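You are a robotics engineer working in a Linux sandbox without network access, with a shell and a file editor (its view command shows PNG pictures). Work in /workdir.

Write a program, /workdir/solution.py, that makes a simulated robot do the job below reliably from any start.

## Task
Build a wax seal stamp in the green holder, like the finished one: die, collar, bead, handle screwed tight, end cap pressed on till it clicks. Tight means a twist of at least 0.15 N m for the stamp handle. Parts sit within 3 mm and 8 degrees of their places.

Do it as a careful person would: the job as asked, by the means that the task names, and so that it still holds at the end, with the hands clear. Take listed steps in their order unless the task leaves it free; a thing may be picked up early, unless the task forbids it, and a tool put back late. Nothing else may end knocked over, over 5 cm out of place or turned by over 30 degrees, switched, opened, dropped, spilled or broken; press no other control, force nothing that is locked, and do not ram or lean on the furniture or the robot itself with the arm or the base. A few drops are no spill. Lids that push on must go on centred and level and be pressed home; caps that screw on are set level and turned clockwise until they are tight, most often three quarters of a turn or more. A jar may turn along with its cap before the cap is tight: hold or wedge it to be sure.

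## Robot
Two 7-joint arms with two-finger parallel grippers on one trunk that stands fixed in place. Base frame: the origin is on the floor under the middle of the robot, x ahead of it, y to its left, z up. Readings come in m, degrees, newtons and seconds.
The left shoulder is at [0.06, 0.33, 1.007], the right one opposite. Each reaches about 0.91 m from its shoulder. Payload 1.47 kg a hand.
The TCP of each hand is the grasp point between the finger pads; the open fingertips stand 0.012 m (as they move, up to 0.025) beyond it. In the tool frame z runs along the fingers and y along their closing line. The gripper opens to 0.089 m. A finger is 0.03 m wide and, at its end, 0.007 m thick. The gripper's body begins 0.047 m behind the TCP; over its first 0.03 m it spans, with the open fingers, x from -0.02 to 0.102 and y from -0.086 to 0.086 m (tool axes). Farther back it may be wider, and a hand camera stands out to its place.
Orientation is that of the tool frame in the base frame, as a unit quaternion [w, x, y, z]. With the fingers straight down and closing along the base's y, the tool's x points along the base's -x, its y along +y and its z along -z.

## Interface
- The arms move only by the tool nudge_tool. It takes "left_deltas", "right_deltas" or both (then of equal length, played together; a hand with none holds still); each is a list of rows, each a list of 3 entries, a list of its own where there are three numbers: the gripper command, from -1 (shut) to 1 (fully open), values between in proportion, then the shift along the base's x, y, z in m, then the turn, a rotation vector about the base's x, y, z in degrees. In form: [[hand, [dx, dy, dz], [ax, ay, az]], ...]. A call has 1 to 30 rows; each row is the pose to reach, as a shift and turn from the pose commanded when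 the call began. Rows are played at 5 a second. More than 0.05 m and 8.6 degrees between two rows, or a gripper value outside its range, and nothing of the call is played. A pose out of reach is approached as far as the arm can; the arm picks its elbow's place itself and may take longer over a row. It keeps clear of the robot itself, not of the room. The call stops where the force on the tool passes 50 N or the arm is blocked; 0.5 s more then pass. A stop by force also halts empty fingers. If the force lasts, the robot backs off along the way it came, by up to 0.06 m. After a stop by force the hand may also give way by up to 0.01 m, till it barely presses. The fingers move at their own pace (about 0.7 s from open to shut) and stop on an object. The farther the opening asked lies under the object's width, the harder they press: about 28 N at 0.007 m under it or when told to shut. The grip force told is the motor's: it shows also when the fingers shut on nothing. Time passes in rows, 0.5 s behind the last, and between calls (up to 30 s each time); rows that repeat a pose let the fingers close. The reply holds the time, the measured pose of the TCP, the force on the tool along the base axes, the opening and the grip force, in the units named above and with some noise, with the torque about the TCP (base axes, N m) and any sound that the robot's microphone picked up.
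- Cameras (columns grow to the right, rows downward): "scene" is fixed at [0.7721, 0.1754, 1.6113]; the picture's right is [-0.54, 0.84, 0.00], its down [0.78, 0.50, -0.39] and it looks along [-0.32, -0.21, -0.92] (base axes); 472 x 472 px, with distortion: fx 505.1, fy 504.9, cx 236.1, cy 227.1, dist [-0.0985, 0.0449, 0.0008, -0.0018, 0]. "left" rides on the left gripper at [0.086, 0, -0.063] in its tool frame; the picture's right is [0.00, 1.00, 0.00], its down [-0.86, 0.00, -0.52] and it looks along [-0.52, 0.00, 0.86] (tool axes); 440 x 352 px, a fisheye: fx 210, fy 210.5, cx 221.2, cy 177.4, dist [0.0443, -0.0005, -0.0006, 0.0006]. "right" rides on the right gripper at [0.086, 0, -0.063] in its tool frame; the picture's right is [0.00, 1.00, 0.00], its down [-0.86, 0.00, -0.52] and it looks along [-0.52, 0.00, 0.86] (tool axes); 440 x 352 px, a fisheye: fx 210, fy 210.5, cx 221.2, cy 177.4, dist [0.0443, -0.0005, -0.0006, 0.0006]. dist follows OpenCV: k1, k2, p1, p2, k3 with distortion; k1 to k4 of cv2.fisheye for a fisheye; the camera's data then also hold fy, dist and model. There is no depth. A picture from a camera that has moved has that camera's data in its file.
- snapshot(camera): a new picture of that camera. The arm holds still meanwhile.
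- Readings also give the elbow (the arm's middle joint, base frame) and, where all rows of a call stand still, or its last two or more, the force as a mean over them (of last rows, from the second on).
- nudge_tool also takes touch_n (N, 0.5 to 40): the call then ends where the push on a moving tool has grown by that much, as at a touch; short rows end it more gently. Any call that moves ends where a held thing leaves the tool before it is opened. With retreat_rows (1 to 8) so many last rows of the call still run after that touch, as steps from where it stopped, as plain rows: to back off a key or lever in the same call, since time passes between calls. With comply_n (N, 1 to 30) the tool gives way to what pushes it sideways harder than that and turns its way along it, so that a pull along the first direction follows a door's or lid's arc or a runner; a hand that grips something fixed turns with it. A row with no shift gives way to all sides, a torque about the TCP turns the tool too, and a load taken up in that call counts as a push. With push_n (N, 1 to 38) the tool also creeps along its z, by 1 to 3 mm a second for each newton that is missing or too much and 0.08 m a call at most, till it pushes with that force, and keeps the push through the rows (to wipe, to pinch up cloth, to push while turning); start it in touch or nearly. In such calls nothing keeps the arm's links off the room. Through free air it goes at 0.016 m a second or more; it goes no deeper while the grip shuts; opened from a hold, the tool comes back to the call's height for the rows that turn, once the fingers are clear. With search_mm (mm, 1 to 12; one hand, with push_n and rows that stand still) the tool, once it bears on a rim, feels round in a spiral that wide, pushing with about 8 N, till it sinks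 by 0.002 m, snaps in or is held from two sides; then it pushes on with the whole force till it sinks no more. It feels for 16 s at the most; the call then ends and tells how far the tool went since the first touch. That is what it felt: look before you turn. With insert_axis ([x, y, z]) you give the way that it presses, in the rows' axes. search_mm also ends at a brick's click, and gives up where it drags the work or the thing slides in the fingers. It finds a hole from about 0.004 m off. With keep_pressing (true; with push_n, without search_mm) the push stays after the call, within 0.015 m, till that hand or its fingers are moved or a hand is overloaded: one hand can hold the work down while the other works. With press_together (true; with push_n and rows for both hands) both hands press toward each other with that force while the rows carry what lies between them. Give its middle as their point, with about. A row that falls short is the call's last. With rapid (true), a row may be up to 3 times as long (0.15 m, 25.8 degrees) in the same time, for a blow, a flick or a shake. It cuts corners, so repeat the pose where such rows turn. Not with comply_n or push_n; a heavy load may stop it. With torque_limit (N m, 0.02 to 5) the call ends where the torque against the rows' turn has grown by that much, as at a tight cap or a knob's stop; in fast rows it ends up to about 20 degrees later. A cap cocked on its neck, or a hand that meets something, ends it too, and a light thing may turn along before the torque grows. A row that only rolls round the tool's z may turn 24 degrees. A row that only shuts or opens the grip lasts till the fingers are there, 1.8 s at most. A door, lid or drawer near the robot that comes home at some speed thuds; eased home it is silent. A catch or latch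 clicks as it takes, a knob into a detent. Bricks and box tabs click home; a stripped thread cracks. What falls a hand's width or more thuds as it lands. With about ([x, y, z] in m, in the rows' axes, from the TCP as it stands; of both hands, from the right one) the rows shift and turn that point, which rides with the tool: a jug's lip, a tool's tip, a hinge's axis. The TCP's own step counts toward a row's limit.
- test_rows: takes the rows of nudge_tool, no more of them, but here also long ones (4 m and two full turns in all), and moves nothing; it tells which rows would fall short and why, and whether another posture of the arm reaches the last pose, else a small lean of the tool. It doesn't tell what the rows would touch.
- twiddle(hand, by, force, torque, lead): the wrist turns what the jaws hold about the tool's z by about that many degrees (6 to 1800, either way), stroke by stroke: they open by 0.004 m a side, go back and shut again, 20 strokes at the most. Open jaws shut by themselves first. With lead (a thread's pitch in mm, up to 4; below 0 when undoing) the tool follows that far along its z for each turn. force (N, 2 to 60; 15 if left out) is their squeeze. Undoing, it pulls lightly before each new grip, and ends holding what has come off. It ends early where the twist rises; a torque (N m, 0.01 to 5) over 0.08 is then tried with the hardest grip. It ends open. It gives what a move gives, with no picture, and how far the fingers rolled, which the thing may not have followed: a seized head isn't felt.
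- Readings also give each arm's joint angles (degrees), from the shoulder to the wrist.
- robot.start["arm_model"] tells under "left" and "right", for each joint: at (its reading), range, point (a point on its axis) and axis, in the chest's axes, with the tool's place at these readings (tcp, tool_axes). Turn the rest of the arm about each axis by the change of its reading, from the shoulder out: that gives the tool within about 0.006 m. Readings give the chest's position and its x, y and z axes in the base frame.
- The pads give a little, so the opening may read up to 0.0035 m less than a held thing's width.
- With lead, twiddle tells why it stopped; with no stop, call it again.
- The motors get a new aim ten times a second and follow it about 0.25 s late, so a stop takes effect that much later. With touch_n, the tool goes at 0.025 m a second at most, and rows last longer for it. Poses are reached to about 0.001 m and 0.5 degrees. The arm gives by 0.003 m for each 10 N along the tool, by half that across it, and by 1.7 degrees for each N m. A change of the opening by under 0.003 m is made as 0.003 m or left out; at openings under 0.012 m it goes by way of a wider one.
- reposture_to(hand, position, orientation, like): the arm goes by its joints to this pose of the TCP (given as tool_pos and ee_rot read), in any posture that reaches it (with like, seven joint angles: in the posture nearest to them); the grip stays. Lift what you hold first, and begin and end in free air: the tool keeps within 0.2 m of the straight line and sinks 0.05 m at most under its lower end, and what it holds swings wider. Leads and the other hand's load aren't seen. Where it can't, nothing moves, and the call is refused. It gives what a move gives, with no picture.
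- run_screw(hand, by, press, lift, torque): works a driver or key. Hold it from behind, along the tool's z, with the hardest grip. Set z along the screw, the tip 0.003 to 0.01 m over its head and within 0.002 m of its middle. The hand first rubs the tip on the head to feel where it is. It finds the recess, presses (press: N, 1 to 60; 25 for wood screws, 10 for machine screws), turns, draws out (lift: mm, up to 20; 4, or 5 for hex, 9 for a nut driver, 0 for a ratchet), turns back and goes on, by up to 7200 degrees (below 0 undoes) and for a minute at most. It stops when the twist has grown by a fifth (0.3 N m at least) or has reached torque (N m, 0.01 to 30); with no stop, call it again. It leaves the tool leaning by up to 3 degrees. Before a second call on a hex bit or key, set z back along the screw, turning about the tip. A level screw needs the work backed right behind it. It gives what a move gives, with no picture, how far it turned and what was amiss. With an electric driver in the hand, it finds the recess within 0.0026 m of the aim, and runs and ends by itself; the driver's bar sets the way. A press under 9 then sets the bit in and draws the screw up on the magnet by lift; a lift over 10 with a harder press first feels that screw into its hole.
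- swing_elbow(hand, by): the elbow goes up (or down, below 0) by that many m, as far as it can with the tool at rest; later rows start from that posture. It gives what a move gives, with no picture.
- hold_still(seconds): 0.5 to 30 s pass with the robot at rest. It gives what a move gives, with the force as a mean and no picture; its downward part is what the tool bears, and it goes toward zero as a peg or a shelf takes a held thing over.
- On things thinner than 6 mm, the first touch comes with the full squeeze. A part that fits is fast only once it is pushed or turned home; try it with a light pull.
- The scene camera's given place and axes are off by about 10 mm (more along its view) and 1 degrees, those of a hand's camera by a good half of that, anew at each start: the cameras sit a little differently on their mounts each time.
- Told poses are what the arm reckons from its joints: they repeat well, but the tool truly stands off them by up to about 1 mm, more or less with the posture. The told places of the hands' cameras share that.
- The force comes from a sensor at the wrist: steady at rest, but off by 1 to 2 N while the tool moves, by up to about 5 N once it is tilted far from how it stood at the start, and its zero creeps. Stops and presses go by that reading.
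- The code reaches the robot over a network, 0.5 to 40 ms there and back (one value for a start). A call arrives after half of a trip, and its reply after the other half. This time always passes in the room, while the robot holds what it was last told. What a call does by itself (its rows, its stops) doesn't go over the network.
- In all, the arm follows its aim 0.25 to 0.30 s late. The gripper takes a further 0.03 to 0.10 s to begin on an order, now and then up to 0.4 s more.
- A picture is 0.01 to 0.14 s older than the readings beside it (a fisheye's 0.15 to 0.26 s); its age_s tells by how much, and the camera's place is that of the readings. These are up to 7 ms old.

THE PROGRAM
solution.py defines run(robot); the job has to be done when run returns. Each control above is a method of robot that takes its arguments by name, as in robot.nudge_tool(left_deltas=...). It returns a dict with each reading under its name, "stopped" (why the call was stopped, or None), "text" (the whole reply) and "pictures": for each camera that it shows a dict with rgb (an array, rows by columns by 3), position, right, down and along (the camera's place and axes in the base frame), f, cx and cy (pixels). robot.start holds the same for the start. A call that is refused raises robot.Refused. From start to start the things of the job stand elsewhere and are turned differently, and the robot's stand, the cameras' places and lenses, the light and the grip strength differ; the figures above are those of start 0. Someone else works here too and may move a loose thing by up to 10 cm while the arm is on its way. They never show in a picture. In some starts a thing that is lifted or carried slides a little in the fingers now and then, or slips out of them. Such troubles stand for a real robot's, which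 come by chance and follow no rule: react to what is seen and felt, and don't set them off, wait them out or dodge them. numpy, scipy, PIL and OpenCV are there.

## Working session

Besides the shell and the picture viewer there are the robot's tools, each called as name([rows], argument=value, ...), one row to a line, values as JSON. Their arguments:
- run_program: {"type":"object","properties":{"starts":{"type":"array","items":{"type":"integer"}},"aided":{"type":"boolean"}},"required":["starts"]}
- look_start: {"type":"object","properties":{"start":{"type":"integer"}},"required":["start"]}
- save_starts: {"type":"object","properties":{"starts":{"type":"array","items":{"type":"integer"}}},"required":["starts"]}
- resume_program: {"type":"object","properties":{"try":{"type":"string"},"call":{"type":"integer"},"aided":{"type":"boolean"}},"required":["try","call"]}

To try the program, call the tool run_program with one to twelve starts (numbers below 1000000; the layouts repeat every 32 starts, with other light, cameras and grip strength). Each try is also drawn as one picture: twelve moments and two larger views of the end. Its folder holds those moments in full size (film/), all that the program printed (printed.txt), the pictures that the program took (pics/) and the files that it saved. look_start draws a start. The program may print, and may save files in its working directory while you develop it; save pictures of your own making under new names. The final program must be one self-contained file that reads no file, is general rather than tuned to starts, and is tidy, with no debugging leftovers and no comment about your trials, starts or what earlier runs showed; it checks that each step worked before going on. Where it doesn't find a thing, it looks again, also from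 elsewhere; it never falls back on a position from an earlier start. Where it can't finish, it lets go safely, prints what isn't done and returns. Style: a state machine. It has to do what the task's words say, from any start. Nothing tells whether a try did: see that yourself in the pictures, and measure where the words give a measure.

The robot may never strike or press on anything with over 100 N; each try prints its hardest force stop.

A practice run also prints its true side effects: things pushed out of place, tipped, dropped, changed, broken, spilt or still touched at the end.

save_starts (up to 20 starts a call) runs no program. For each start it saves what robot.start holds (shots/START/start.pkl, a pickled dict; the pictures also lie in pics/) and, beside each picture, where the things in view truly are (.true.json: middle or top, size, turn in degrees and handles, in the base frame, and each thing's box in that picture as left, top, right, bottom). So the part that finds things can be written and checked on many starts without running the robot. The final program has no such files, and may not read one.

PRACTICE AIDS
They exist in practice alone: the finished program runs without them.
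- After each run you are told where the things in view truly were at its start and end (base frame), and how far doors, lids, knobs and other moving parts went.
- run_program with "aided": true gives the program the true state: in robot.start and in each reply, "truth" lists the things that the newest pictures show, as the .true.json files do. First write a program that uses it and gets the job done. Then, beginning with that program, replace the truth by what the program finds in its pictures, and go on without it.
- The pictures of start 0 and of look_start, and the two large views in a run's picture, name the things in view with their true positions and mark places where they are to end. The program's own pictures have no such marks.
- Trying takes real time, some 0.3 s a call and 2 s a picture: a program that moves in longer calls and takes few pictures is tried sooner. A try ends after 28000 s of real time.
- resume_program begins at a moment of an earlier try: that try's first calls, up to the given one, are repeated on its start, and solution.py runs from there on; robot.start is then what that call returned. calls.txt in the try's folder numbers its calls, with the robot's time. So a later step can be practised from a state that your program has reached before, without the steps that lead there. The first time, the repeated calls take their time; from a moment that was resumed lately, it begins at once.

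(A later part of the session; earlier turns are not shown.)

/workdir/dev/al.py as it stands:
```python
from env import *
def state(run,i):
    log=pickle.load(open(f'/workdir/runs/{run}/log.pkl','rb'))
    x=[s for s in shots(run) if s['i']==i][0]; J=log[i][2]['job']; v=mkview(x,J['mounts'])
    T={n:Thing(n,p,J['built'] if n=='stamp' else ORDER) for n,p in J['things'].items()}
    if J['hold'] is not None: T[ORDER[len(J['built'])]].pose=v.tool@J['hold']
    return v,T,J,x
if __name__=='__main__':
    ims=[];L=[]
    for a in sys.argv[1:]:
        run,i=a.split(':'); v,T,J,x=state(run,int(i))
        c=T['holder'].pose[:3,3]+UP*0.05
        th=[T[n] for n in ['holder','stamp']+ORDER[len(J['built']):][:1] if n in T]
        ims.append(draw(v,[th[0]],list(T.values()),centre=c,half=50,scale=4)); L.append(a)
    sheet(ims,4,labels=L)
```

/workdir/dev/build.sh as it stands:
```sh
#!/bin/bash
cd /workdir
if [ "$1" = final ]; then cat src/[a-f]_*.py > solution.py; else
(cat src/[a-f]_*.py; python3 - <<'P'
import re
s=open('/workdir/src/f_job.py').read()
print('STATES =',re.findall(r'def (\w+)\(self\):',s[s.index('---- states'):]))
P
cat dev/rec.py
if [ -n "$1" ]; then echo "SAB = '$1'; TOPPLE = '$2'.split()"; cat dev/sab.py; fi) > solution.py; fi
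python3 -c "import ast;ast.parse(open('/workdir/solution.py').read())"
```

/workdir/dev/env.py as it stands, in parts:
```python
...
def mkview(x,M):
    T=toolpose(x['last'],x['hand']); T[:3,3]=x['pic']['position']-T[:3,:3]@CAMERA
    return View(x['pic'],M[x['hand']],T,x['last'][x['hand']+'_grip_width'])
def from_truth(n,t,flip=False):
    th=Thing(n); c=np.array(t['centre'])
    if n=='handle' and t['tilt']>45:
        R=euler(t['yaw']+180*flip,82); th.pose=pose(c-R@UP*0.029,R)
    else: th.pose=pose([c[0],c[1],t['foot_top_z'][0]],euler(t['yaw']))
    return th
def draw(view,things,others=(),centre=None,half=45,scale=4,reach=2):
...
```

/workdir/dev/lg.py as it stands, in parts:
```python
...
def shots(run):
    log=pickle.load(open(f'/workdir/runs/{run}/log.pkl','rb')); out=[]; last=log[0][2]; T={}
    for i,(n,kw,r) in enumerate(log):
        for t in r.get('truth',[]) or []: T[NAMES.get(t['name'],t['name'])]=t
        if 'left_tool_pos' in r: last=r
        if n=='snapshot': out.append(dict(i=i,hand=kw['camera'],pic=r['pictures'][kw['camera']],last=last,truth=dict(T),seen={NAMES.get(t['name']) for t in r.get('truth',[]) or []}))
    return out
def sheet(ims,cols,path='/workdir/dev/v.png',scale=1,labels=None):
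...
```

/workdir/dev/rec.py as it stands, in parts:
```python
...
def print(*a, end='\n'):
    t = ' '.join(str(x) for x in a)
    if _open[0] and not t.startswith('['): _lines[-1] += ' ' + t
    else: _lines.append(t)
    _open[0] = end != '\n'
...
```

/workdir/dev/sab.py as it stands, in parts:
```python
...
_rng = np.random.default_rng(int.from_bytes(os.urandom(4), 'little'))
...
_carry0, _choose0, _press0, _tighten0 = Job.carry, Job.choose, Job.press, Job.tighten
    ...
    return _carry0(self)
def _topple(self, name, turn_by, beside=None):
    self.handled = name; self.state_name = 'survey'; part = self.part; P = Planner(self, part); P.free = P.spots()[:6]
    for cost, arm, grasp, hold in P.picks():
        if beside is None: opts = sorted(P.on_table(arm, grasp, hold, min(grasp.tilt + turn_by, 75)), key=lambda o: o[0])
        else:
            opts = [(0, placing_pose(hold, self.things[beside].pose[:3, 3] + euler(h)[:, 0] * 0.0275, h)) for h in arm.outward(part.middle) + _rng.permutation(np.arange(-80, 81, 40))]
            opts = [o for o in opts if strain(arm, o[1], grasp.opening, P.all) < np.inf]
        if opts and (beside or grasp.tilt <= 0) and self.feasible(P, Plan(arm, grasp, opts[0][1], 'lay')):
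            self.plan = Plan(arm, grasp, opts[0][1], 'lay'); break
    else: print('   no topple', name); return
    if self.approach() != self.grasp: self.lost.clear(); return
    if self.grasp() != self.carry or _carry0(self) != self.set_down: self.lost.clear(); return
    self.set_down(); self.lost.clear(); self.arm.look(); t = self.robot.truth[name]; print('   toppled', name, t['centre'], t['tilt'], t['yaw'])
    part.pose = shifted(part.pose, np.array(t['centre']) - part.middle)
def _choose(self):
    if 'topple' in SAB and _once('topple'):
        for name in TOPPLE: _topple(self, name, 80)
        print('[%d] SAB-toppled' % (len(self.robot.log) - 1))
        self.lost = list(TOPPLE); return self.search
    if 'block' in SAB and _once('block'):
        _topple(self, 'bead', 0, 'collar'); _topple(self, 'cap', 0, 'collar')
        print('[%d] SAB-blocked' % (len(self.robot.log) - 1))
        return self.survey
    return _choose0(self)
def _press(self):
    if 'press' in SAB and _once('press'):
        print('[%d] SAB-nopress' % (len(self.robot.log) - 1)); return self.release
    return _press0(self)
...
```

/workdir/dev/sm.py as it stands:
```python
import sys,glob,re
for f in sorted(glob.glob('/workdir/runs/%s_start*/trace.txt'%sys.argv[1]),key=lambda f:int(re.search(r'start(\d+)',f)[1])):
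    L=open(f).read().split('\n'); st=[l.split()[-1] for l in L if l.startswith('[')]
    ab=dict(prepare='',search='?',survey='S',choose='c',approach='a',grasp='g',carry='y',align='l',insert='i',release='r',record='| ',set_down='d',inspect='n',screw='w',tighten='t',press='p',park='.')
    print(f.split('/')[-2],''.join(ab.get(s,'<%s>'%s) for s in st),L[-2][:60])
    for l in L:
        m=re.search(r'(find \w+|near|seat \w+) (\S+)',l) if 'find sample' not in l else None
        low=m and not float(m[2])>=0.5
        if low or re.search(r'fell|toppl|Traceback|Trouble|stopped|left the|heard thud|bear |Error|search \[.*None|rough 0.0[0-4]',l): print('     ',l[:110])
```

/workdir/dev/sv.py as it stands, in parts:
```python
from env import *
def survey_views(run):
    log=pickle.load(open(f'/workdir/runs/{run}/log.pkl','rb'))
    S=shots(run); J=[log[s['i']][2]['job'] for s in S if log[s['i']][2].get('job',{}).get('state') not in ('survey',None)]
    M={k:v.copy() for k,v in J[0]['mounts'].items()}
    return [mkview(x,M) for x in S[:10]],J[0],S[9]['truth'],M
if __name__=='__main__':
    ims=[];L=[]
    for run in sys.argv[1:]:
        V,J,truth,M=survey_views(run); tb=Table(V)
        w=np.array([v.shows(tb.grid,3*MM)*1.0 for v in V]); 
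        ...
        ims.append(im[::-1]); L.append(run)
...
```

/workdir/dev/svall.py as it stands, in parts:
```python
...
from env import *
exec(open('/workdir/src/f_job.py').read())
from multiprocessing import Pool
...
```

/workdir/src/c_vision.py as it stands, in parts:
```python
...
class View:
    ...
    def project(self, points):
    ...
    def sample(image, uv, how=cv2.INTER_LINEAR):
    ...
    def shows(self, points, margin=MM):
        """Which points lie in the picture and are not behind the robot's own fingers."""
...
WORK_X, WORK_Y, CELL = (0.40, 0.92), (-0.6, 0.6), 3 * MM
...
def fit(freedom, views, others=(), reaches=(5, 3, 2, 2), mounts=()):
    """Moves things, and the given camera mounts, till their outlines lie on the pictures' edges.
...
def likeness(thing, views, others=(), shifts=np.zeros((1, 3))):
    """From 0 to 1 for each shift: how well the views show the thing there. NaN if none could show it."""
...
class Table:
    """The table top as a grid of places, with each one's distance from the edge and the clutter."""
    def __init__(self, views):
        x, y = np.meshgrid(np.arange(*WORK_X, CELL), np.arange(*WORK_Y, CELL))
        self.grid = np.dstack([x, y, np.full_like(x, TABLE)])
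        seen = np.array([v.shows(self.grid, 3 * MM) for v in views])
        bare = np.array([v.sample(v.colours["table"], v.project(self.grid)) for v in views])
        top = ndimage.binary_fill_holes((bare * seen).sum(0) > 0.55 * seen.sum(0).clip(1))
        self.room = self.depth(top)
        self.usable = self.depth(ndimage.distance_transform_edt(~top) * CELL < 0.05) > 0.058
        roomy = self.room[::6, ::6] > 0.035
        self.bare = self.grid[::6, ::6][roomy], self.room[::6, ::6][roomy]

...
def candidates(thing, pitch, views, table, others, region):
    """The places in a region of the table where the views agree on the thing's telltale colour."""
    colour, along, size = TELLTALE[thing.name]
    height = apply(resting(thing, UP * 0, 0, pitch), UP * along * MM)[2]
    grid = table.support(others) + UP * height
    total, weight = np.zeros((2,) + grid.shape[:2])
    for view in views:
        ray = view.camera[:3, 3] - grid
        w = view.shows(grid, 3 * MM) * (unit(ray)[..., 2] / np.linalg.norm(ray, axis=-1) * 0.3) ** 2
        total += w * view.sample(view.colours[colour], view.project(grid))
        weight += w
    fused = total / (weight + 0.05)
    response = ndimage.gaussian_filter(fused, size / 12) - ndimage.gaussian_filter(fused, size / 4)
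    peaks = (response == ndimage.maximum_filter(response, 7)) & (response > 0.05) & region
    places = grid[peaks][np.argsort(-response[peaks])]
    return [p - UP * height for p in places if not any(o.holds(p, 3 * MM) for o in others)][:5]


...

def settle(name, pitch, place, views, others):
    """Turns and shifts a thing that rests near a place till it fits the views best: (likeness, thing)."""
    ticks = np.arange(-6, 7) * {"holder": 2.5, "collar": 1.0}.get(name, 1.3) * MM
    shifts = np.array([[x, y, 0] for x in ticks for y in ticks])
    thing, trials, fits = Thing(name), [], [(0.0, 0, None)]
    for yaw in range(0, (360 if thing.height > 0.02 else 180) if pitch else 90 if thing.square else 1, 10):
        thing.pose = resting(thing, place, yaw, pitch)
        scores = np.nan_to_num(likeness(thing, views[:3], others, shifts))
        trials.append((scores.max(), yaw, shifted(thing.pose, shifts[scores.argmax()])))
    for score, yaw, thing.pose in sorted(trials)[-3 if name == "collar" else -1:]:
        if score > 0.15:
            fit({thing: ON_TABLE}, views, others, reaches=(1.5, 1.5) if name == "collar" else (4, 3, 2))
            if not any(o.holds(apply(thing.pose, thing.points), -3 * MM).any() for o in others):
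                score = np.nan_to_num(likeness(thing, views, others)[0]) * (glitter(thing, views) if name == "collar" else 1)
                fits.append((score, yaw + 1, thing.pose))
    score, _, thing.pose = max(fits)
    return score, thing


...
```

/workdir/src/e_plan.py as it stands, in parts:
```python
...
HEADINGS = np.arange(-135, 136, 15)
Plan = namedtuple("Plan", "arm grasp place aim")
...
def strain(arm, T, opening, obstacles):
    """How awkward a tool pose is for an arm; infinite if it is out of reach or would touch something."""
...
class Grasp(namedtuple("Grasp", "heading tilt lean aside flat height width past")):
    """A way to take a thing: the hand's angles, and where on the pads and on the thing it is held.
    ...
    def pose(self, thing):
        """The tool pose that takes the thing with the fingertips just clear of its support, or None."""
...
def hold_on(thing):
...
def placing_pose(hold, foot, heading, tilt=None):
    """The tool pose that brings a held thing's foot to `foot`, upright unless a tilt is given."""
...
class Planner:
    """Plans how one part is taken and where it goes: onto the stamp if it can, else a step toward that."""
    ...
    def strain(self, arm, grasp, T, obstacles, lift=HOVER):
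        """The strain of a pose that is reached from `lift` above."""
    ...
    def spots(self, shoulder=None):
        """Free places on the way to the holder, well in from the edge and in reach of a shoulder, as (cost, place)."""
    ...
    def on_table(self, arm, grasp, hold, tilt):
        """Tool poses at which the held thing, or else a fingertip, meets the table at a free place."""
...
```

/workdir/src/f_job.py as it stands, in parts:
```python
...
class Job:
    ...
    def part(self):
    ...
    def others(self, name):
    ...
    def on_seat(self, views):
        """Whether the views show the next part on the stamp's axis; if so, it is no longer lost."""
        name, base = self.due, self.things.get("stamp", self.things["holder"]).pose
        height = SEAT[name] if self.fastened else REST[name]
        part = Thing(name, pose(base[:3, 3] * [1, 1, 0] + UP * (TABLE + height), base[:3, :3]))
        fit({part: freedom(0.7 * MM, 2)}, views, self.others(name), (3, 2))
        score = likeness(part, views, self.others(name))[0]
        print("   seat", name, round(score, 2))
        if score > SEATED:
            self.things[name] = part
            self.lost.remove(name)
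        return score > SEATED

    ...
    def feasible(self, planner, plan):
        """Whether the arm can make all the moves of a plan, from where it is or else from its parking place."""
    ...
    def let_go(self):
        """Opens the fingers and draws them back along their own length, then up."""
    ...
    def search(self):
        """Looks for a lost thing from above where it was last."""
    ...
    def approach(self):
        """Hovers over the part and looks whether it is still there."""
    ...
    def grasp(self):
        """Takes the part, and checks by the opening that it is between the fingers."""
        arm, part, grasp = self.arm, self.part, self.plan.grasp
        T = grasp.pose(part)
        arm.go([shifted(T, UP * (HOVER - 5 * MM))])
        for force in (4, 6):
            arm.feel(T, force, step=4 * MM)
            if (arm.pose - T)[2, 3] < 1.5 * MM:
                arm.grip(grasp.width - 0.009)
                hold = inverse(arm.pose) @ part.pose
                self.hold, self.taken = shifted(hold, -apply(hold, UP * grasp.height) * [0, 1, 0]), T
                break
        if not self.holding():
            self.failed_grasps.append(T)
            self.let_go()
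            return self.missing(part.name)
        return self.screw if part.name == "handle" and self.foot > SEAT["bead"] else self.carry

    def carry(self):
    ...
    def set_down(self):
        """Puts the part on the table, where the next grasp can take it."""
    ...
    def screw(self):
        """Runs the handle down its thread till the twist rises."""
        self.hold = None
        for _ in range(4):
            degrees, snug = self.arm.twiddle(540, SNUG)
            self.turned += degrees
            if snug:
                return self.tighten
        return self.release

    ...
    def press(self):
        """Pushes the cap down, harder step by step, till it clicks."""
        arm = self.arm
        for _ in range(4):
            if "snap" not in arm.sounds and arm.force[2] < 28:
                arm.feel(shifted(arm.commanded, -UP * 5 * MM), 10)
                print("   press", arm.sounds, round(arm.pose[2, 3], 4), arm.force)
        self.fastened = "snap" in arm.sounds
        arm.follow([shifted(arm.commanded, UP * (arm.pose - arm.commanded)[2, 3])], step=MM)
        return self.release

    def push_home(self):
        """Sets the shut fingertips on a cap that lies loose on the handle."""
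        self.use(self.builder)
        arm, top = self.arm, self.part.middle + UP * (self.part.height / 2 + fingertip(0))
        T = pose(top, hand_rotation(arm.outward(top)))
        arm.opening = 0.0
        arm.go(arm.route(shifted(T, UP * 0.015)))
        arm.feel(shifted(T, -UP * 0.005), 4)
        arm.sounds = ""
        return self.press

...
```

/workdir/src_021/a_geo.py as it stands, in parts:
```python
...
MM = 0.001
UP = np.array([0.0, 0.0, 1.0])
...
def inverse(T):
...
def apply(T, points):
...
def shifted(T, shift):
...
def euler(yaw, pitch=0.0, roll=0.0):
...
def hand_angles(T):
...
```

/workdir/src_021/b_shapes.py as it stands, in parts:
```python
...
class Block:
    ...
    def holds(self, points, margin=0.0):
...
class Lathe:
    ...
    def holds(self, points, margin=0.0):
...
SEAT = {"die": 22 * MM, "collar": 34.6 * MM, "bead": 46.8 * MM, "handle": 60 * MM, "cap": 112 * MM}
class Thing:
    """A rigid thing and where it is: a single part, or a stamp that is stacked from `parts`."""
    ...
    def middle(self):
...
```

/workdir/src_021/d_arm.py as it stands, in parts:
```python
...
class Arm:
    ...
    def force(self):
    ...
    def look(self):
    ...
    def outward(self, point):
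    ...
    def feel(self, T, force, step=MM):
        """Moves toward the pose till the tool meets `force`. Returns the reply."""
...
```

run_program(starts=[40,41,43], aided=true)

```text
start 40: the program ran to its end; ended at 894 s after 274 calls; force stops 0; side effects: none; picture: runs/023_start40/film.png
truly, at the start (base frame, m): die holder middle [0.648, -0.08, 0.773], turned 76.0 degrees; square bee die middle [0.601, 0.033, 0.784], turned -2.0 degrees; stamp collar middle [0.573, -0.232, 0.766], turned 131.0 degrees; porcelain bead middle [0.692, 0.069, 0.766], turned -43.0 degrees; stamp handle middle [0.533, 0.031, 0.775], turned 4.0 degrees; brass end cap middle [0.622, 0.11, 0.766], turned -50.0 degrees; finished seal stamp middle [0.69, -0.165, 0.811], turned -100.0 degrees
truly, at the end (base frame, m): die holder middle [0.648, -0.08, 0.773], turned 76.0 degrees; square bee die middle [0.601, 0.033, 0.784], turned -2.0 degrees; stamp collar middle [0.573, -0.232, 0.766], turned 131.0 degrees; porcelain bead middle [0.692, 0.069, 0.766], turned -43.0 degrees; stamp handle middle [0.533, 0.031, 0.775], turned 4.0 degrees; brass end cap middle [0.622, 0.11, 0.766], turned -50.0 degrees; finished seal stamp middle [0.69, -0.165, 0.811], turned -100.0 degrees
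truly, parts that move: top check of the blue pad turns from 0 (shut) to 170 (open) degrees: -0 at the start, -0 to -0 on the way, -0 at the end; top check of the purple pad turns from 0 (shut) to 170 (open) degrees: -0 at the start, -0 to -0 on the way, -0 at the end; black album cover turns from 0 (shut) to 178 (open) degrees: -0 at the start, -0 to -0 on the way, -0 at the end
Not done: die, collar, bead, handle, cap

start 41: the program ran to its end; ended at 678 s after 209 calls; force stops 0; side effects: none; picture: runs/023_start41/film.png
truly, at the start (base frame, m): die holder middle [0.648, -0.117, 0.773], turned 92.0 degrees; square bee die middle [0.572, -0.009, 0.784], turned -53.0 degrees; stamp collar middle [0.574, 0.13, 0.766], turned 20.0 degrees; porcelain bead middle [0.767, -0.135, 0.766], turned 79.0 degrees; stamp handle middle [0.706, 0.075, 0.775], turned -78.0 degrees; brass end cap middle [0.583, -0.245, 0.766], turned -67.0 degrees; finished seal stamp middle [0.69, -0.215, 0.811], turned -100.0 degrees
truly, at the end (base frame, m): die holder middle [0.647, -0.118, 0.773], turned 92.0 degrees; square bee die middle [0.647, -0.118, 0.806], turned -87.0 degrees; stamp collar middle [0.648, -0.118, 0.801], turned 7.0 degrees; porcelain bead middle [0.647, -0.118, 0.813], turned 84.0 degrees; stamp handle middle [0.647, -0.118, 0.849], turned 30.0 degrees; brass end cap middle [0.647, -0.118, 0.878], turned -27.0 degrees; finished seal stamp middle [0.69, -0.215, 0.811], turned -100.0 degrees
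truly, parts that move: top check of the blue pad turns from 0 (shut) to 170 (open) degrees: -0 at the start, -0 to -0 on the way, -0 at the end; top check of the purple pad turns from 0 (shut) to 170 (open) degrees: -0 at the start, -0 to -0 on the way, -0 at the end; black album cover turns from 0 (shut) to 178 (open) degrees: -0 at the start, -0 to -0 on the way, -0 at the end
The stamp is built.

start 43: the program ran to its end; ended at 982 s after 342 calls; force stops 0; side effects: none; picture: runs/023_start43/film.png
truly, at the start (base frame, m): die holder middle [0.662, -0.096, 0.773], turned -155.0 degrees; square bee die middle [0.562, -0.007, 0.784], turned 83.0 degrees; stamp collar middle [0.548, 0.083, 0.766], turned -30.0 degrees; porcelain bead middle [0.572, -0.188, 0.766], turned 19.0 degrees; stamp handle middle [0.685, -0.204, 0.775], turned 91.0 degrees; brass end cap middle [0.519, -0.142, 0.766], turned -65.0 degrees; finished seal stamp middle [0.64, -0.315, 0.811], turned -100.0 degrees
truly, at the end (base frame, m): die holder middle [0.662, -0.096, 0.773], turned -155.0 degrees; square bee die middle [0.663, -0.096, 0.806], turned 115.0 degrees; stamp collar middle [0.662, -0.096, 0.801], turned -47.0 degrees; porcelain bead middle [0.662, -0.097, 0.813], turned 39.0 degrees; stamp handle middle [0.663, -0.096, 0.849], turned -175.0 degrees; brass end cap middle [0.662, -0.096, 0.879], turned -81.0 degrees; finished seal stamp middle [0.64, -0.315, 0.811], turned -100.0 degrees
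truly, parts that move: red diamond book cover turns from 0 (shut) to 178 (open) degrees: -0 at the start, -0 to -0 on the way, -0 at the end; top check of the blue pad turns from 0 (shut) to 170 (open) degrees: -0 at the start, -0 to -0 on the way, -0 at the end
Not done: cap
```

```bash
cd /workdir; python3 dev/sm.py 023 | cut -c1-330
```

```text
023_start40 S?S?S?S?S?n?n?n?S?S?S?n?S<give_up>. Not done: die, collar, bead, handle, cap
         find handle 0
         find handle 0.30 *[0.535 0.031 0.774]L
         find handle 0
         find handle 0
         find handle 0
         find handle 0
         find handle 0
         find handle 0.29 *[0.527 0.03  0.789]U
         find handle 0
         find handle 0.32 *[0.525 0.03  0.789]U
         find handle 0
         find handle 0.32 *[0.526 0.03  0.789]U
         find handle 0
         find handle 0
         find handle 0
         find handle 0
         find handle 0
         find handle 0
         find handle 0.32 *[0.525 0.03  0.789]U
         find handle 0
         find handle 0
023_start41 S<SAB-toppled>?n?n?n?S?n?ncagylir| cagylir| cagylir| cagydncagyliwtr| cagyli<SAB-nopress>r| <push_home>pr| . The stamp is built.
         no topple die
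         no topple collar
         no topple bead
         no topple cap
      [23] SAB-toppled
         holder [-0.26 -0.4 ] 1.0    seat die 0.0
         find collar 0
         search [-2.15 -1.05] rest 0.3 [0.6, 0.1, 1.1] stopped in row 3 (right hand): it sank and bears again, or is
023_start43 S<SAB-toppled>?n?n?n?S?ncagylir| cagy?ncagy?ncagylir| cagylir| cagydncagyliwtr| cagyli<SAB-nopress>r| <push_home>pr| <push_home>pr| <push_home>pr| <push_home>pr| <push_home>pr| <push_home>pr| <push_home>pr| <push_home>pr| <push_home>pr| <push_home>pr| <push_home>pr| <push_home><give_up>. Not done: cap
         no topple die
         no topple collar
         no topple bead
         no topple cap
      [23] SAB-toppled
         holder [-0.39 -0.46] 1.0    seat die 0.0
         search [-0.55 -0.43] rest -1.4 [0.4, -1.7, 8.4] None
         stopped: stopped in row 8 (right hand): the held thing left the tool; the commanded pose is now the measure
      The collar left the fingers.
         seat collar 0.36
         stopped: stopped in row 9 (right hand): the held thing left the tool; the commanded pose is now the measure
      The collar left the fingers.
         seat collar 0.38
         search [-0.98 -1.84] rest -1.4 [-0.3, 0.7, 1.1] stopped in row 3 (right hand): it sank and bears again, or 
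```

```bash
cd /workdir/dev; head -14 ../runs/023_start40/trace.txt | cut -c1-140; python3 - <<'E'
from sv import *
run='023_start40'
V,J,truth,M=survey_views(run); tb=Table(V)
h=from_truth('handle',truth['handle']); print(truth['handle'])
ims=[];L=[]
for flip in (0,1):
    h=from_truth('handle',truth['handle'],flip); print(flip,likeness(h,V))
for i,v in enumerate(V):
    ims.append(draw(v,[],centre=h.middle,half=50,scale=3)); L.append(str(i))
print('usable',tb.usable[np.argmin(abs(tb.grid[:,0,1]-0.031))][:70].astype(int), tb.grid[0,tb.usable[np.argmin(abs(tb.grid[:,0,1]-0.031))].argmax(),0])
sheet(ims,5,labels=L)
E
```

```text
[0 0s] prepare
[2 7s] survey
   find holder 0.77 *[ 0.652 -0.076  0.773]U
   find sample 0.63 *[ 0.691 -0.165  0.81 ]U
   find bead 0.97 *[0.691 0.069 0.767]U 0.45 [0.69  0.068 0.773]L
   find handle 0
   find die 0.78 *[0.6   0.034 0.784]U 0.28 [0.621 0.109 0.784]U
   find cap 0.97 *[0.622 0.111 0.765]U 0.48 [0.622 0.112 0.773]L 0.48 [ 0.692 -0.157  0.773]L
   find collar 0.81 *[ 0.574 -0.232  0.766]U 0.54 [ 0.577 -0.235  0.77 ]L 0.44 [0.853 0.005 0.77 ]L
[23 56s] search
[23 56s] survey
   find holder 0.99 *[ 0.649 -0.079  0.773]U
   find sample 0.66 *[ 0.691 -0.165  0.81 ]U
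   find bead 0.96 *[0.691 0.069 0.767]U 0.42 [0.691 0.07  0.773]L
{'name': 'stamp handle', 'centre': [0.533, 0.031, 0.775], 'size': [0.032, 0.032, 0.058], 'yaw': 4.0, 'tilt': 82, 'foot_top_z': [0.755, 0.795]}
0 [0.26]
1 [0.76]
usable [0 0 0 0 0 0 0 0 0 0 0 0 0 0 0 0 0 0 0 0 0 0 0 0 0 0 0 0 0 0 0 0 0 0 0 0 0 0 0 0 0 0 0 0 0 1 1 1 1 1 1 1 1 1 1 1 1 1 1 1 1 1 1 1 1 1 1 1 1 1] 0.5350000000000001
```

View /workdir/dev/v.png

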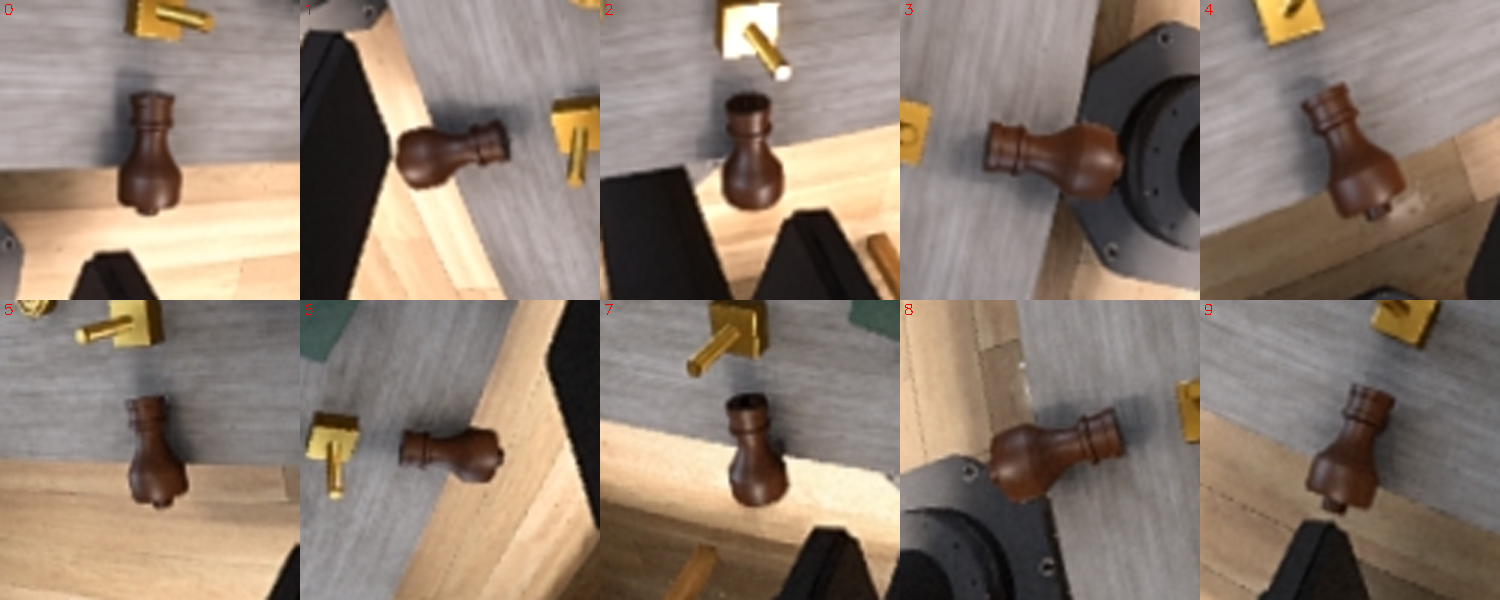

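```bash
cd /workdir/dev; grep -n -B12 -A22 "SAB-nopress" ../runs/023_start43/trace.txt | cut -c1-150; grep -A14 "SAB-nopress" ../runs/023_start41/trace.txt | cut -c1-150; grep -B3 -A8 "find collar 0$" ../runs/023_start41/trace.txt | cut -c1-150
```

```text
180-[215 710s] approach
181-   pic 217 true-believed [-0.7 -0.2  0. ] tilt 0 yaw -65.0
182-   near 0.97 [ 0.3 -0.2]
183-   rough 0.114
184-[217 716s] grasp
185-[220 722s] carry
186-[221 727s] align
187-   pic 222 true-believed [-1.2 -1.3 -0.1] tilt 0 yaw -80.0
188-   hold [-0.42 -0.26] slid 0.0 0.0 [0.57]
189-   holder [ 0.34 -0.04] 1.0 stamp [0.12 0.11] [0.8]
190-[222 727s] insert
191-   first [0.75 0.36] entry -4.6 rest 0.1
192:[224] SAB-nopress
193-[224 733s] release
194-   heard snap
195-   holder [-0.16  0.15] 1.0 stamp [0.03 0.13] [0.53]
196-   seat cap 0.92
197-[227 737s] record
198-[227 737s] push_home
199-[229 744s] press
200-   press  0.9109 [-2.1 -0.5  6.9]
201-   press  0.9109 [-3.4 -0.9 13. ]
202-   press  0.9113 [-4.7 -1.2 19. ]
203-   press  0.9114 [-5.9 -2.1 24.8]
204-[234 753s] release
205-   holder [ 0.33 -0.14] 1.0 stamp [0.41 0.48] [0.55]
206-   seat cap 0.88
207-[237 757s] record
208-[237 757s] push_home
209-[239 764s] press
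210-   press  0.9107 [-0.5 -0.1  6.9]
211-   press  0.9107 [-2.5 -1.4 13.2]
212-   press  0.9107 [-4.7 -1.8 19.4]
213-   press  0.9109 [-5.8 -2.6 25.3]
214-[244 773s] release
[195] SAB-nopress
[195 649s] release
   holder [ 0.1  -0.04] 1.0 stamp [0.27 0.01] [0.51]
   seat cap 0.99
[198 653s] record
[198 653s] push_home
[200 660s] press
   press  0.9099 [-0.2  0.9  6.2]
   heard snap
   press snap 0.9089 [-2.   0.6 11.8]
[203 665s] release
   holder [0.03 0.23] 1.0 stamp [0.62 0.26] [0.51]
   seat cap 0.97
[206 669s] record
[206 669s] park
   pic 45 true-believed [-0.  -0.2  0. ] tilt 0 yaw -67.0
   pic 47 true-believed [-0.  -0.2  0. ] tilt 0 yaw -67.0
   pic 49 true-believed [-0.  -0.2  0. ] tilt 0 yaw -67.0
   find collar 0
[49 155s] search
   find collar 0.92 *[0.567 0.038 0.766]U 0.73 [0.57  0.037 0.77 ]L
[55 168s] inspect
   pic 57 true-believed [-0.  -0.2  0. ] tilt 0 yaw -67.0
   pic 59 true-believed [-0.  -0.2  0. ] tilt 0 yaw -67.0
   pic 61 true-believed [-0.  -0.2  0. ] tilt 0 yaw -67.0
   find collar 0.92 *[0.567 0.037 0.766]U 0.48 [0.567 0.034 0.77 ]L
   find die 0.95 *[ 0.574 -0.009  0.784]U 0.24 [ 0.561 -0.015  0.772]L 0.24 [ 0.561 -0.015  0.769]L
```

```bash
cd /workdir/dev; cat seat.py; python3 - <<'E'
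from env import *
from al import state
import re
ims=[];L=[]
def idx(run,pat,st):
    out=[];cur=None
    for l in open(f'/workdir/runs/{run}/trace.txt'):
        m=re.match(r'\[(\d+) \d+s\] (\w+)',l)
        if m: cur=(int(m[1]),m[2])
        if re.search(pat,l) and cur[1]==st: out.append((cur[0],l.strip()[-4:]))
    return out
for run,st,ks in [('023_start43','search',(2,4,6)),('022_start38','search',(2,4,6)),('023_start43','release',(3,)),('021_start12','release',(3,)),('021_start13','release',(3,)),('021_start16','release',(3,)),('021_start20','release',(3,)),('021_start25','release',(3,))]:
    i,s=idx(run,'seat collar',st)[0]
    for k in ks:
        v,T,J,x=state(run,i+k); c=Thing('collar',shifted(T['holder'].pose,UP*SEAT['collar']))
        ims.append(draw(v,[],centre=c.middle,half=33,scale=4)); L.append(f'{run[-7:]} {st} {s}')
sheet(ims,6,labels=L)
E
```

```text
from env import *
from al import state
def freedom(shift, yaw=0.0, rise=0.0): return np.diag([shift, shift, rise, 0, 0, np.radians(yaw)])
for run in sys.argv[1:]:
    log=pickle.load(open(f'/workdir/runs/{run}/log.pkl','rb')); out=[]
    for i,(n,kw,r) in enumerate(log):
        if n=='snapshot' and r['job']['state']=='release':
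            v,T,J,x=state(run,i); k=len(J['built']); h=T['holder']; fit({h:freedom(.01,10)},[v],[h],(6,4,3,2))
            sc=[]
            for kk in (k,k+1):
                if kk>4: continue
                name=ORDER[kk]; others=[h]
                if kk: others.append(Thing('stamp',shifted(h.pose,UP*SEAT['die']),ORDER[:kk]))
                p=Thing(name,shifted(h.pose,UP*SEAT[name])); fit({p:freedom(.7*MM,2)},[v],others,(3,2)); sc.append('%.2f'%likeness(p,[v],others)[0])
            out.append(ORDER[k]+' '+'/'.join(sc))
    print(run,' | '.join(out))
```

View /workdir/dev/v.png

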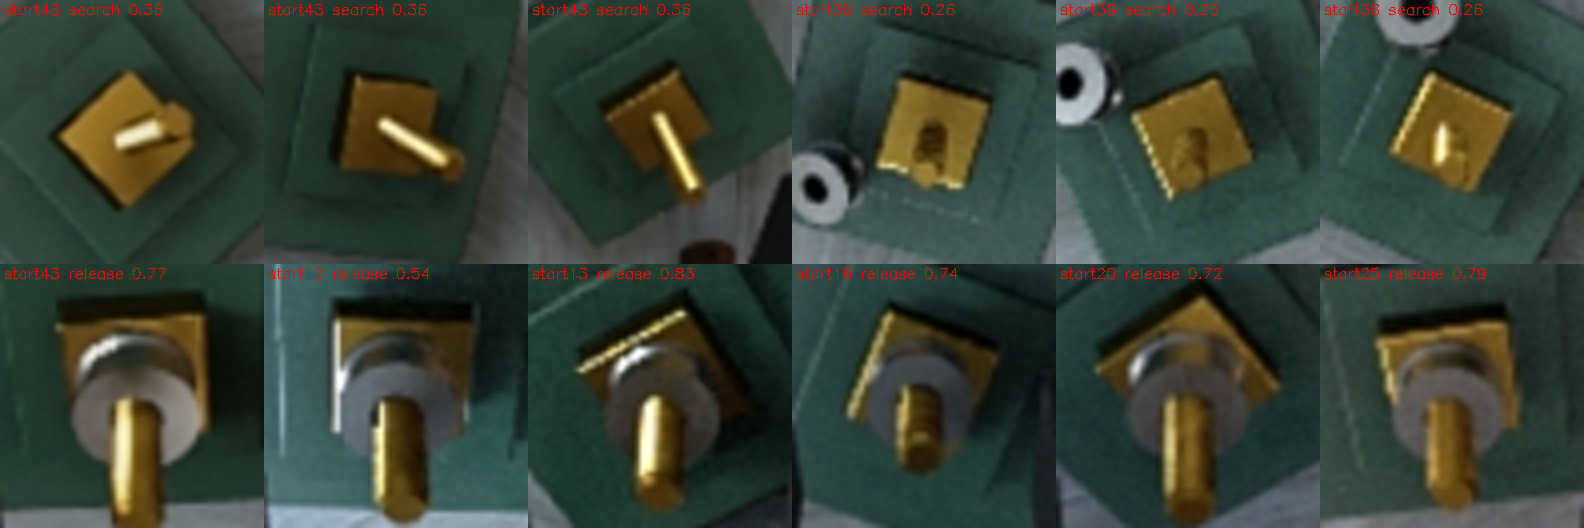

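```bash
cd /workdir/dev; cat > seat2.py <<'E'
from env import *
import os
def freedom(shift, yaw=0.0, rise=0.0): return np.diag([shift, shift, rise, 0, 0, np.radians(yaw)])
P=[];A=[]
for f in sorted(glob.glob('/workdir/runs/02*/log.pkl')+glob.glob('/workdir/runs/018*/log.pkl')):
    run=f.split('/')[-2]; log=pickle.load(open(f,'rb'))
    for x in shots(run):
        J=log[x['i']][2]['job']; k=len(J['built'])
        if J['state'] not in('release','search') or k>1 or 'holder' not in J['things'] or 'die' not in x['truth']: continue
        h=Thing('holder',J['things']['holder']); t=x['truth']
        if np.linalg.norm(np.array(t['die']['centre'][:2])-h.middle[:2])>0.006: continue
        present=np.linalg.norm(np.array(t['collar']['centre'][:2])-h.middle[:2])<0.006
        v=mkview(x,J['mounts']); fit({h:freedom(.01,10)},[v],[h],(6,4,3,2))
        c=Thing('collar',shifted(h.pose,UP*SEAT['collar']))
        a=np.linspace(0,2*np.pi,24)[:,None]; pts=apply(c.pose,np.c_[np.cos(a)*7.5*MM,np.sin(a)*7.5*MM,0*a+c.height])
        if not v.shows(pts).all(): continue
        (P if present else A).append((round(1-float(v.sample(v.colours['beneath'],v.project(pts)).mean()),2),J['state'][0]))
print('present',' '.join('%.2f%s'%p for p in sorted(P))); print('absent',' '.join('%.2f%s'%p for p in sorted(A)))
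E
python3 seat2.py
```

```text
present 0.80r 0.80r 0.81r 0.82r 0.82r 0.82r 0.82r 0.82r 0.83r 0.83r 0.83r 0.83r 0.83r 0.84r 0.85r 0.86r 0.87r 0.87r 0.87r 0.89r 0.93r
absent 0.00r 0.00r 0.00r 0.00r 0.00r 0.00s 0.00s 0.00s 0.00s 0.00s 0.00s 0.00s 0.00s 0.00s 0.00s 0.00s 0.00s 0.00s 0.00s 0.00s 0.00s 0.00s 0.00s 0.00s 0.00s 0.00s 0.00s 0.00s 0.00s 0.00s 0.00s 0.00s 0.00s 0.00s 0.00s 0.00s 0.00s 0.00s 0.00s 0.00s 0.00s 0.00s 0.00s 0.00s 0.00s 0.00s 0.00s 0.00s 0.00s 0.00s 0.00s 0.00s 0.00s 0.00s 0.00s 0.00s 0.00s 0.01r 0.01r 0.01r 0.01r 0.01s 0.01s 0.01s 0.01s 0.01s 0.02r 0.03r 0.04r 0.04r 0.04r 0.05s 0.05s 0.06r 0.06s 0.07r 0.07r 0.07r 0.07s 0.08r 0.10s 0.10s 0.12s 0.12s 0.13r 0.13s 0.13s 0.14r 0.14s 0.14s 0.16r 0.18s 0.20s 0.24s 0.48s 0.48s
```

```bash
cd /workdir; python3 - <<'E'
def sub(f,a,b):
    s=open(f).read(); assert s.count(a)==1,(f,a,s.count(a)); open(f,'w').write(s.replace(a,b))
c='src/c_vision.py'; j='src/f_job.py'; e='src/e_plan.py'
sub(c,"* CELL < 0.05) > 0.058","* CELL < 0.05) > 0.05")
sub(c,'''    peaks = (response == ndimage.maximum_filter(response, 7)) & (response > 0.05) & region
''','''    overhang = ndimage.binary_dilation(region, iterations=8) if thing.name == "handle" else region
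    peaks = (response == ndimage.maximum_filter(response, 7)) & (response > 0.05) & overhang
''')
sub(c,'''def settle(''','''def covering(collar, views):
    """From 0 to 1: how much of a seated collar's top face shows neither the brass nor the green beneath it."""
    angle = np.linspace(0, 2 * np.pi, 24)
    ring = apply(collar.pose, np.c_[np.cos(angle), np.sin(angle), 0 * angle] * 7.5 * MM + UP * collar.height)
    return 1 - np.concatenate([v.sample(v.colours["beneath"], v.project(ring))[v.shows(ring)] for v in views] + [[1]]).mean()


def settle(''')
sub(j,'''        score = likeness(part, views, self.others(name))[0]
        print("   seat"''','''        score = covering(part, views) - 0.15 if name == "collar" else likeness(part, views, self.others(name))[0]
        print("   seat"''')
sub(j,'''        for _ in range(4):
            if "snap" not in arm.sounds and arm.force[2] < 28:''','''        for _ in range(6):
            if "snap" not in arm.sounds and arm.force[2] < 30:''')
sub(j,'''        self.fastened = "snap" in arm.sounds
''','')
sub(j,'''        arm.feel(shifted(T, -UP * 0.005), 4)
        arm.sounds = ""
''','''        arm.feel(shifted(T, -UP * 0.005), 4)
''')
sub(j,'''        self.let_go()
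        views = [self.arm.look()]
''','''        self.let_go()
        self.fastened |= part.name == "cap" and "snap" in self.arm.sounds
        views = [self.arm.look()]
''')
s=open('dev/sab.py').read()
a=s.index('def _topple'); b=s.index('def _choose')
s=s[:a]+'''def _topple(self, name, turn_by, beside=None):
    self.handled = name; self.state_name = 'survey'; part = self.part; P = Planner(self, part); P.free = P.spots()[:8]
    if beside is None:
        picks = []
        for arm in self.arms:
            for h in HEADINGS:
                g = Grasp(arm.outward(part.middle) + h, -28, 0, 0.0 if name == 'die' else 10 * MM, False, *hold_on(part)); T = g.pose(part)
                if T is not None: picks.append((P.strain(arm, g, T, P.all), arm, g, inverse(T) @ part.pose))
        picks = sorted((p for p in picks if p[0] < np.inf), key=lambda p: p[0])
    else: picks = P.picks()
    for cost, arm, grasp, hold in picks[:8]:
        if beside is None:
            opts = sorted(P.on_table(arm, grasp, hold, 52), key=lambda o: o[0])
            if turn_by > 100:
                opts = [(c, placing_pose(hold, apply(T @ hold, UP * 0) + UP * 0.05, hand_angles(T)[0], 88)) for c, T in opts]
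                opts = [o for o in opts if strain(arm, o[1], grasp.opening, P.all) < np.inf]
        else:
            opts = [(0, placing_pose(hold, self.things[beside].pose[:3, 3] + euler(h)[:, 0] * 0.0275, h)) for h in arm.outward(part.middle) + _rng.permutation(np.arange(-80, 81, 40))]
            opts = [o for o in opts if strain(arm, o[1], grasp.opening, P.all) < np.inf and not any(t.holds(apply(o[1] @ hold, part.points), MM).any() for t in self.others(name))]
        plan = next((Plan(arm, grasp, o[1], 'lay') for o in opts[:3] if self.feasible(P, Plan(arm, grasp, o[1], 'lay'))), None)
        if plan: self.plan = plan; break
    else: print('   no topple', name, len(picks)); return
    if self.approach() != self.grasp: self.lost.clear(); return
    if self.grasp() != self.carry or _carry0(self) != self.set_down: self.lost.clear(); return
    self.set_down(); self.lost.clear(); self.arm.look(); t = self.robot.truth[name]; print('   toppled', name, t['centre'], t['tilt'], t['yaw'])
    part.pose = shifted(part.pose, np.array(t['centre']) - part.middle)
'''+s[b:]
s=s.replace("_topple(self, name, 80)","_topple(self, name, 120 if name == 'cap' else 80)")
open('dev/sab.py','w').write(s)
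E
cd dev; export OMP_NUM_THREADS=1; time python3 svall.py 023 022 021_start[127] 021_start1[23] 021_start25 018_start10 | sed 's/hol.*han/han/'
```

```text
023_start40 han .75 die .78(.27U@0.62,0.11) cap .97(.52L@0.69,-0.16) col .80(.54L)
023_start41 han .88(.23U@0.71,0.09) die .88(.30U@0.58,-0.24) cap .86(.46L) col .81(.57L)
023_start43 han .89(.32L@0.9,0.16) die .77(.24L) cap .84(.48L) col .75(.50L@0.85,-0.29)
022_start34 han .86(.27L@0.51,0.31) die .79(.22L) cap .84(.48L) col .70(.55L)
022_start35 han .81(.26U@0.58,0.2) die .84(.32L) cap .98(.37L) col .82(.63L)
022_start36 han .79(.31L@0.9,0.16) die .90(.33U@0.63,-0.16) cap .96(.35L) col .81(.63L)
022_start38 han .79(.25U@0.63,-0.2) die .84(.25U@0.72,-0.08) cap .90(.47L) col .76(.59L)
021_start12 han .79(.28L@0.89,0.26) die .58(.23U@0.59,0.) cap .73(.39L) col .66(.68L@0.86,0.37)
021_start13 han .86(.33L@0.86,0.33) die .59(.23L@0.51,-0.16) cap .75(.43L) col .77(.62L@0.81,-0.01)
021_start16 han .60 die .76(.26U@0.55,-0.01) cap .77(.42L) col .69(.48L)
021_start17 han .91(.29U@0.87,0.34) die .89(.30U@0.6,0.12) cap .95(.46L) col .93(.65L)
021_start20 han .70(.24U@0.65,0.19) die .83(.30U@0.68,-0.15) cap .88(.43L) col .68(.47L)
021_start25 han .77 die .87(.24L@0.67,0.22) cap .90(.44L) col .69(.51L)
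021_start7 han .76 die .89(.25U@0.63,0.23) cap .95(.48L) col .85(.56L)
021_start12 han .79(.28L@0.89,0.26) die .58(.23U@0.59,0.) cap .73(.39L) col .66(.68L@0.86,0.37)
021_start13 han .86(.33L@0.86,0.33) die .59(.23L@0.51,-0.16) cap .75(.43L) col .77(.62L@0.81,-0.01)
021_start25 han .77 die .87(.24L@0.67,0.22) cap .90(.44L) col .69(.51L)
018_start10 han .75 die .68(.24U@0.69,-0.18) cap .71(.46L) col .57(.36L)
real	4m37.882s
user	8m59.685s
sys	0m7.687s
```

```bash
cd /workdir; dev/build.sh "topple" "die collar bead cap"
```

```text
(no output)
```

run_program(starts=[40,42,46], aided=true)

```text
start 40: the program ran to its end; ended at 889 s after 270 calls; force stops 0; side effects: none; picture: runs/024_start40/film.png
truly, at the start (base frame, m): die holder middle [0.648, -0.08, 0.773], turned 76.0 degrees; square bee die middle [0.601, 0.033, 0.784], turned -2.0 degrees; stamp collar middle [0.573, -0.232, 0.766], turned 131.0 degrees; porcelain bead middle [0.692, 0.069, 0.766], turned -43.0 degrees; stamp handle middle [0.533, 0.031, 0.775], turned 4.0 degrees; brass end cap middle [0.622, 0.11, 0.766], turned -50.0 degrees; finished seal stamp middle [0.69, -0.165, 0.811], turned -100.0 degrees
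truly, at the end (base frame, m): die holder middle [0.648, -0.08, 0.773], turned 75.0 degrees; square bee die middle [0.649, -0.079, 0.806], turned 76.0 degrees; stamp collar middle [0.649, -0.079, 0.801], turned 62.0 degrees; porcelain bead middle [0.649, -0.079, 0.813], turned -118.0 degrees; stamp handle middle [0.649, -0.079, 0.849], turned 38.0 degrees; brass end cap middle [0.649, -0.079, 0.878], turned -65.0 degrees; finished seal stamp middle [0.69, -0.165, 0.811], turned -100.0 degrees
truly, parts that move: top check of the blue pad turns from 0 (shut) to 170 (open) degrees: -0 at the start, -0 to -0 on the way, -0 at the end; top check of the purple pad turns from 0 (shut) to 170 (open) degrees: -0 at the start, -0 to -0 on the way, -0 at the end; black album cover turns from 0 (shut) to 178 (open) degrees: -0 at the start, -0 to -0 on the way, -0 at the end
The stamp is built.

start 42: the program ran to its end; ended at 831 s after 272 calls; force stops 0; side effects: none; picture: runs/024_start42/film.png
truly, at the start (base frame, m): die holder middle [0.685, -0.019, 0.773], turned 92.0 degrees; square bee die middle [0.566, -0.054, 0.784], turned 51.0 degrees; stamp collar middle [0.56, -0.142, 0.766], turned -173.0 degrees; porcelain bead middle [0.552, -0.285, 0.766], turned -169.0 degrees; stamp handle middle [0.756, -0.136, 0.775], turned -74.0 degrees; brass end cap middle [0.688, -0.183, 0.766], turned 177.0 degrees; finished seal stamp middle [0.69, -0.265, 0.811], turned -100.0 degrees
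truly, at the end (base frame, m): die holder middle [0.685, -0.019, 0.773], turned 91.0 degrees; square bee die middle [0.685, -0.019, 0.806], turned 91.0 degrees; stamp collar middle [0.685, -0.018, 0.801], turned 2.0 degrees; porcelain bead middle [0.685, -0.018, 0.813], turned -23.0 degrees; stamp handle middle [0.685, -0.019, 0.849], turned -48.0 degrees; brass end cap middle [0.685, -0.019, 0.878], turned -111.0 degrees; finished seal stamp middle [0.69, -0.265, 0.811], turned -100.0 degrees
truly, parts that move: red diamond book cover turns from 0 (shut) to 178 (open) degrees: -0 at the start, -0 to -0 on the way, -0 at the end; top check of the blue pad turns from 0 (shut) to 170 (open) degrees: -0 at the start, -0 to -0 on the way, -0 at the end; top check of the purple pad turns from 0 (shut) to 170 (open) degrees: -0 at the start, -0 to -0 on the way, -0 at the end; black album cover turns from 0 (shut) to 178 (open) degrees: -0 at the start, -0 to -0 on the way, -0 at the end
The stamp is built.

start 46: the program ran to its end; ended at 782 s after 244 calls; force stops 0; side effects: none; picture: runs/024_start46/film.png
truly, at the start (base frame, m): die holder middle [0.654, 0.148, 0.773], turned -167.0 degrees; square bee die middle [0.572, -0.257, 0.784], turned 138.0 degrees; stamp collar middle [0.733, -0.091, 0.766], turned -26.0 degrees; porcelain bead middle [0.563, 0.042, 0.766], turned -105.0 degrees; stamp handle middle [0.599, -0.057, 0.775], turned 53.0 degrees; brass end cap middle [0.73, 0.051, 0.766], turned 118.0 degrees; finished seal stamp middle [0.69, -0.215, 0.811], turned -100.0 degrees
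truly, at the end (base frame, m): die holder middle [0.654, 0.148, 0.773], turned -168.0 degrees; square bee die middle [0.654, 0.148, 0.806], turned 103.0 degrees; porcelain bead middle [0.655, 0.148, 0.813], turned -93.0 degrees; stamp handle middle [0.654, 0.148, 0.849], turned 137.0 degrees; brass end cap middle [0.654, 0.148, 0.878], turned 125.0 degrees; finished seal stamp middle [0.69, -0.215, 0.811], turned -100.0 degrees
truly, parts that move: top check of the blue pad turns from 0 (shut) to 170 (open) degrees: -0 at the start, -0 to -0 on the way, -0 at the end; top check of the purple pad turns from 0 (shut) to 170 (open) degrees: -0 at the start, -0 to -0 on the way, -0 at the end; black album cover turns from 0 (shut) to 178 (open) degrees: -0 at the start, -0 to -0 on the way, -0 at the end
The stamp is built.
```

```bash
cd /workdir; python3 dev/sm.py 024 | cut -c1-330
```

```text
024_start40 Sagydagydagyd<SAB-toppled>?n?n?n?S?ncagydncagylir| cagylir| cagydncagylir| cagydncagyliwtr| cagylipr| . The stamp is built.
         toppled die [0.762, -0.002, 0.769] 104 127.0
         toppled collar [0.593, -0.225, 0.766] 180 56.0
         toppled bead [0.664, 0.02, 0.773] 90 -120.0
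         no topple cap 20
      [62] SAB-toppled
         holder [-0.21  0.11] 0.96    seat die 0.0
         find die 0.48 *[ 0.762 -0.002  0.769]L 0.42 [ 0.769 -0.012  0.784]U 0.39 [0.761 0.    0.772]L
         search [-1.17  0.95] rest -1.1 [1.4, 0.2, 0.1] stopped in row 3 (right hand): it sank and bears again, or i
024_start42 Sagydagydagyd<SAB-toppled>?n?n?n?S?ncagydncagy?ncagylir| cagylir| cagylir| cagydncagydncagyliwtr| cagylipr| . The stamp is built.
         toppled die [0.576, -0.044, 0.769] 104 -152.0
         near 0.43 [ 0.3 -0.8]
         toppled collar [0.596, -0.136, 0.766] 180 -7.0
         toppled bead [0.595, -0.227, 0.766] 180 -24.0
         no topple cap 6
      [56] SAB-toppled
         holder [ 0.15 -0.78] 1.0    seat die 0.0
         find die 0.22 *[ 0.577 -0.044  0.769]L
         find die 0.42 *[ 0.576 -0.043  0.769]L 0.37 [ 0.589 -0.033  0.784]U 0.32 [ 0.574 -0.044  0.772]L
         stopped: stopped in row 7 (right hand): the held thing left the tool; the commanded pose is now the measure
      The die left the fingers.
         holder [ 0.03 -0.2 ] 1.0    seat die 0.0
024_start46 Sagydagydagyd<SAB-toppled>?n?n?n?S?ncagydncagylir| cagylir| cagylir| cagydncagyliwtr| cagylipr| . The stamp is built.
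         toppled die [0.609, -0.165, 0.769] 104 23.0
         toppled collar [0.709, -0.049, 0.766] 180 -61.0
         toppled bead [0.574, 0.041, 0.766] 180 -105.0
         no topple cap 9
      [59] SAB-toppled
```

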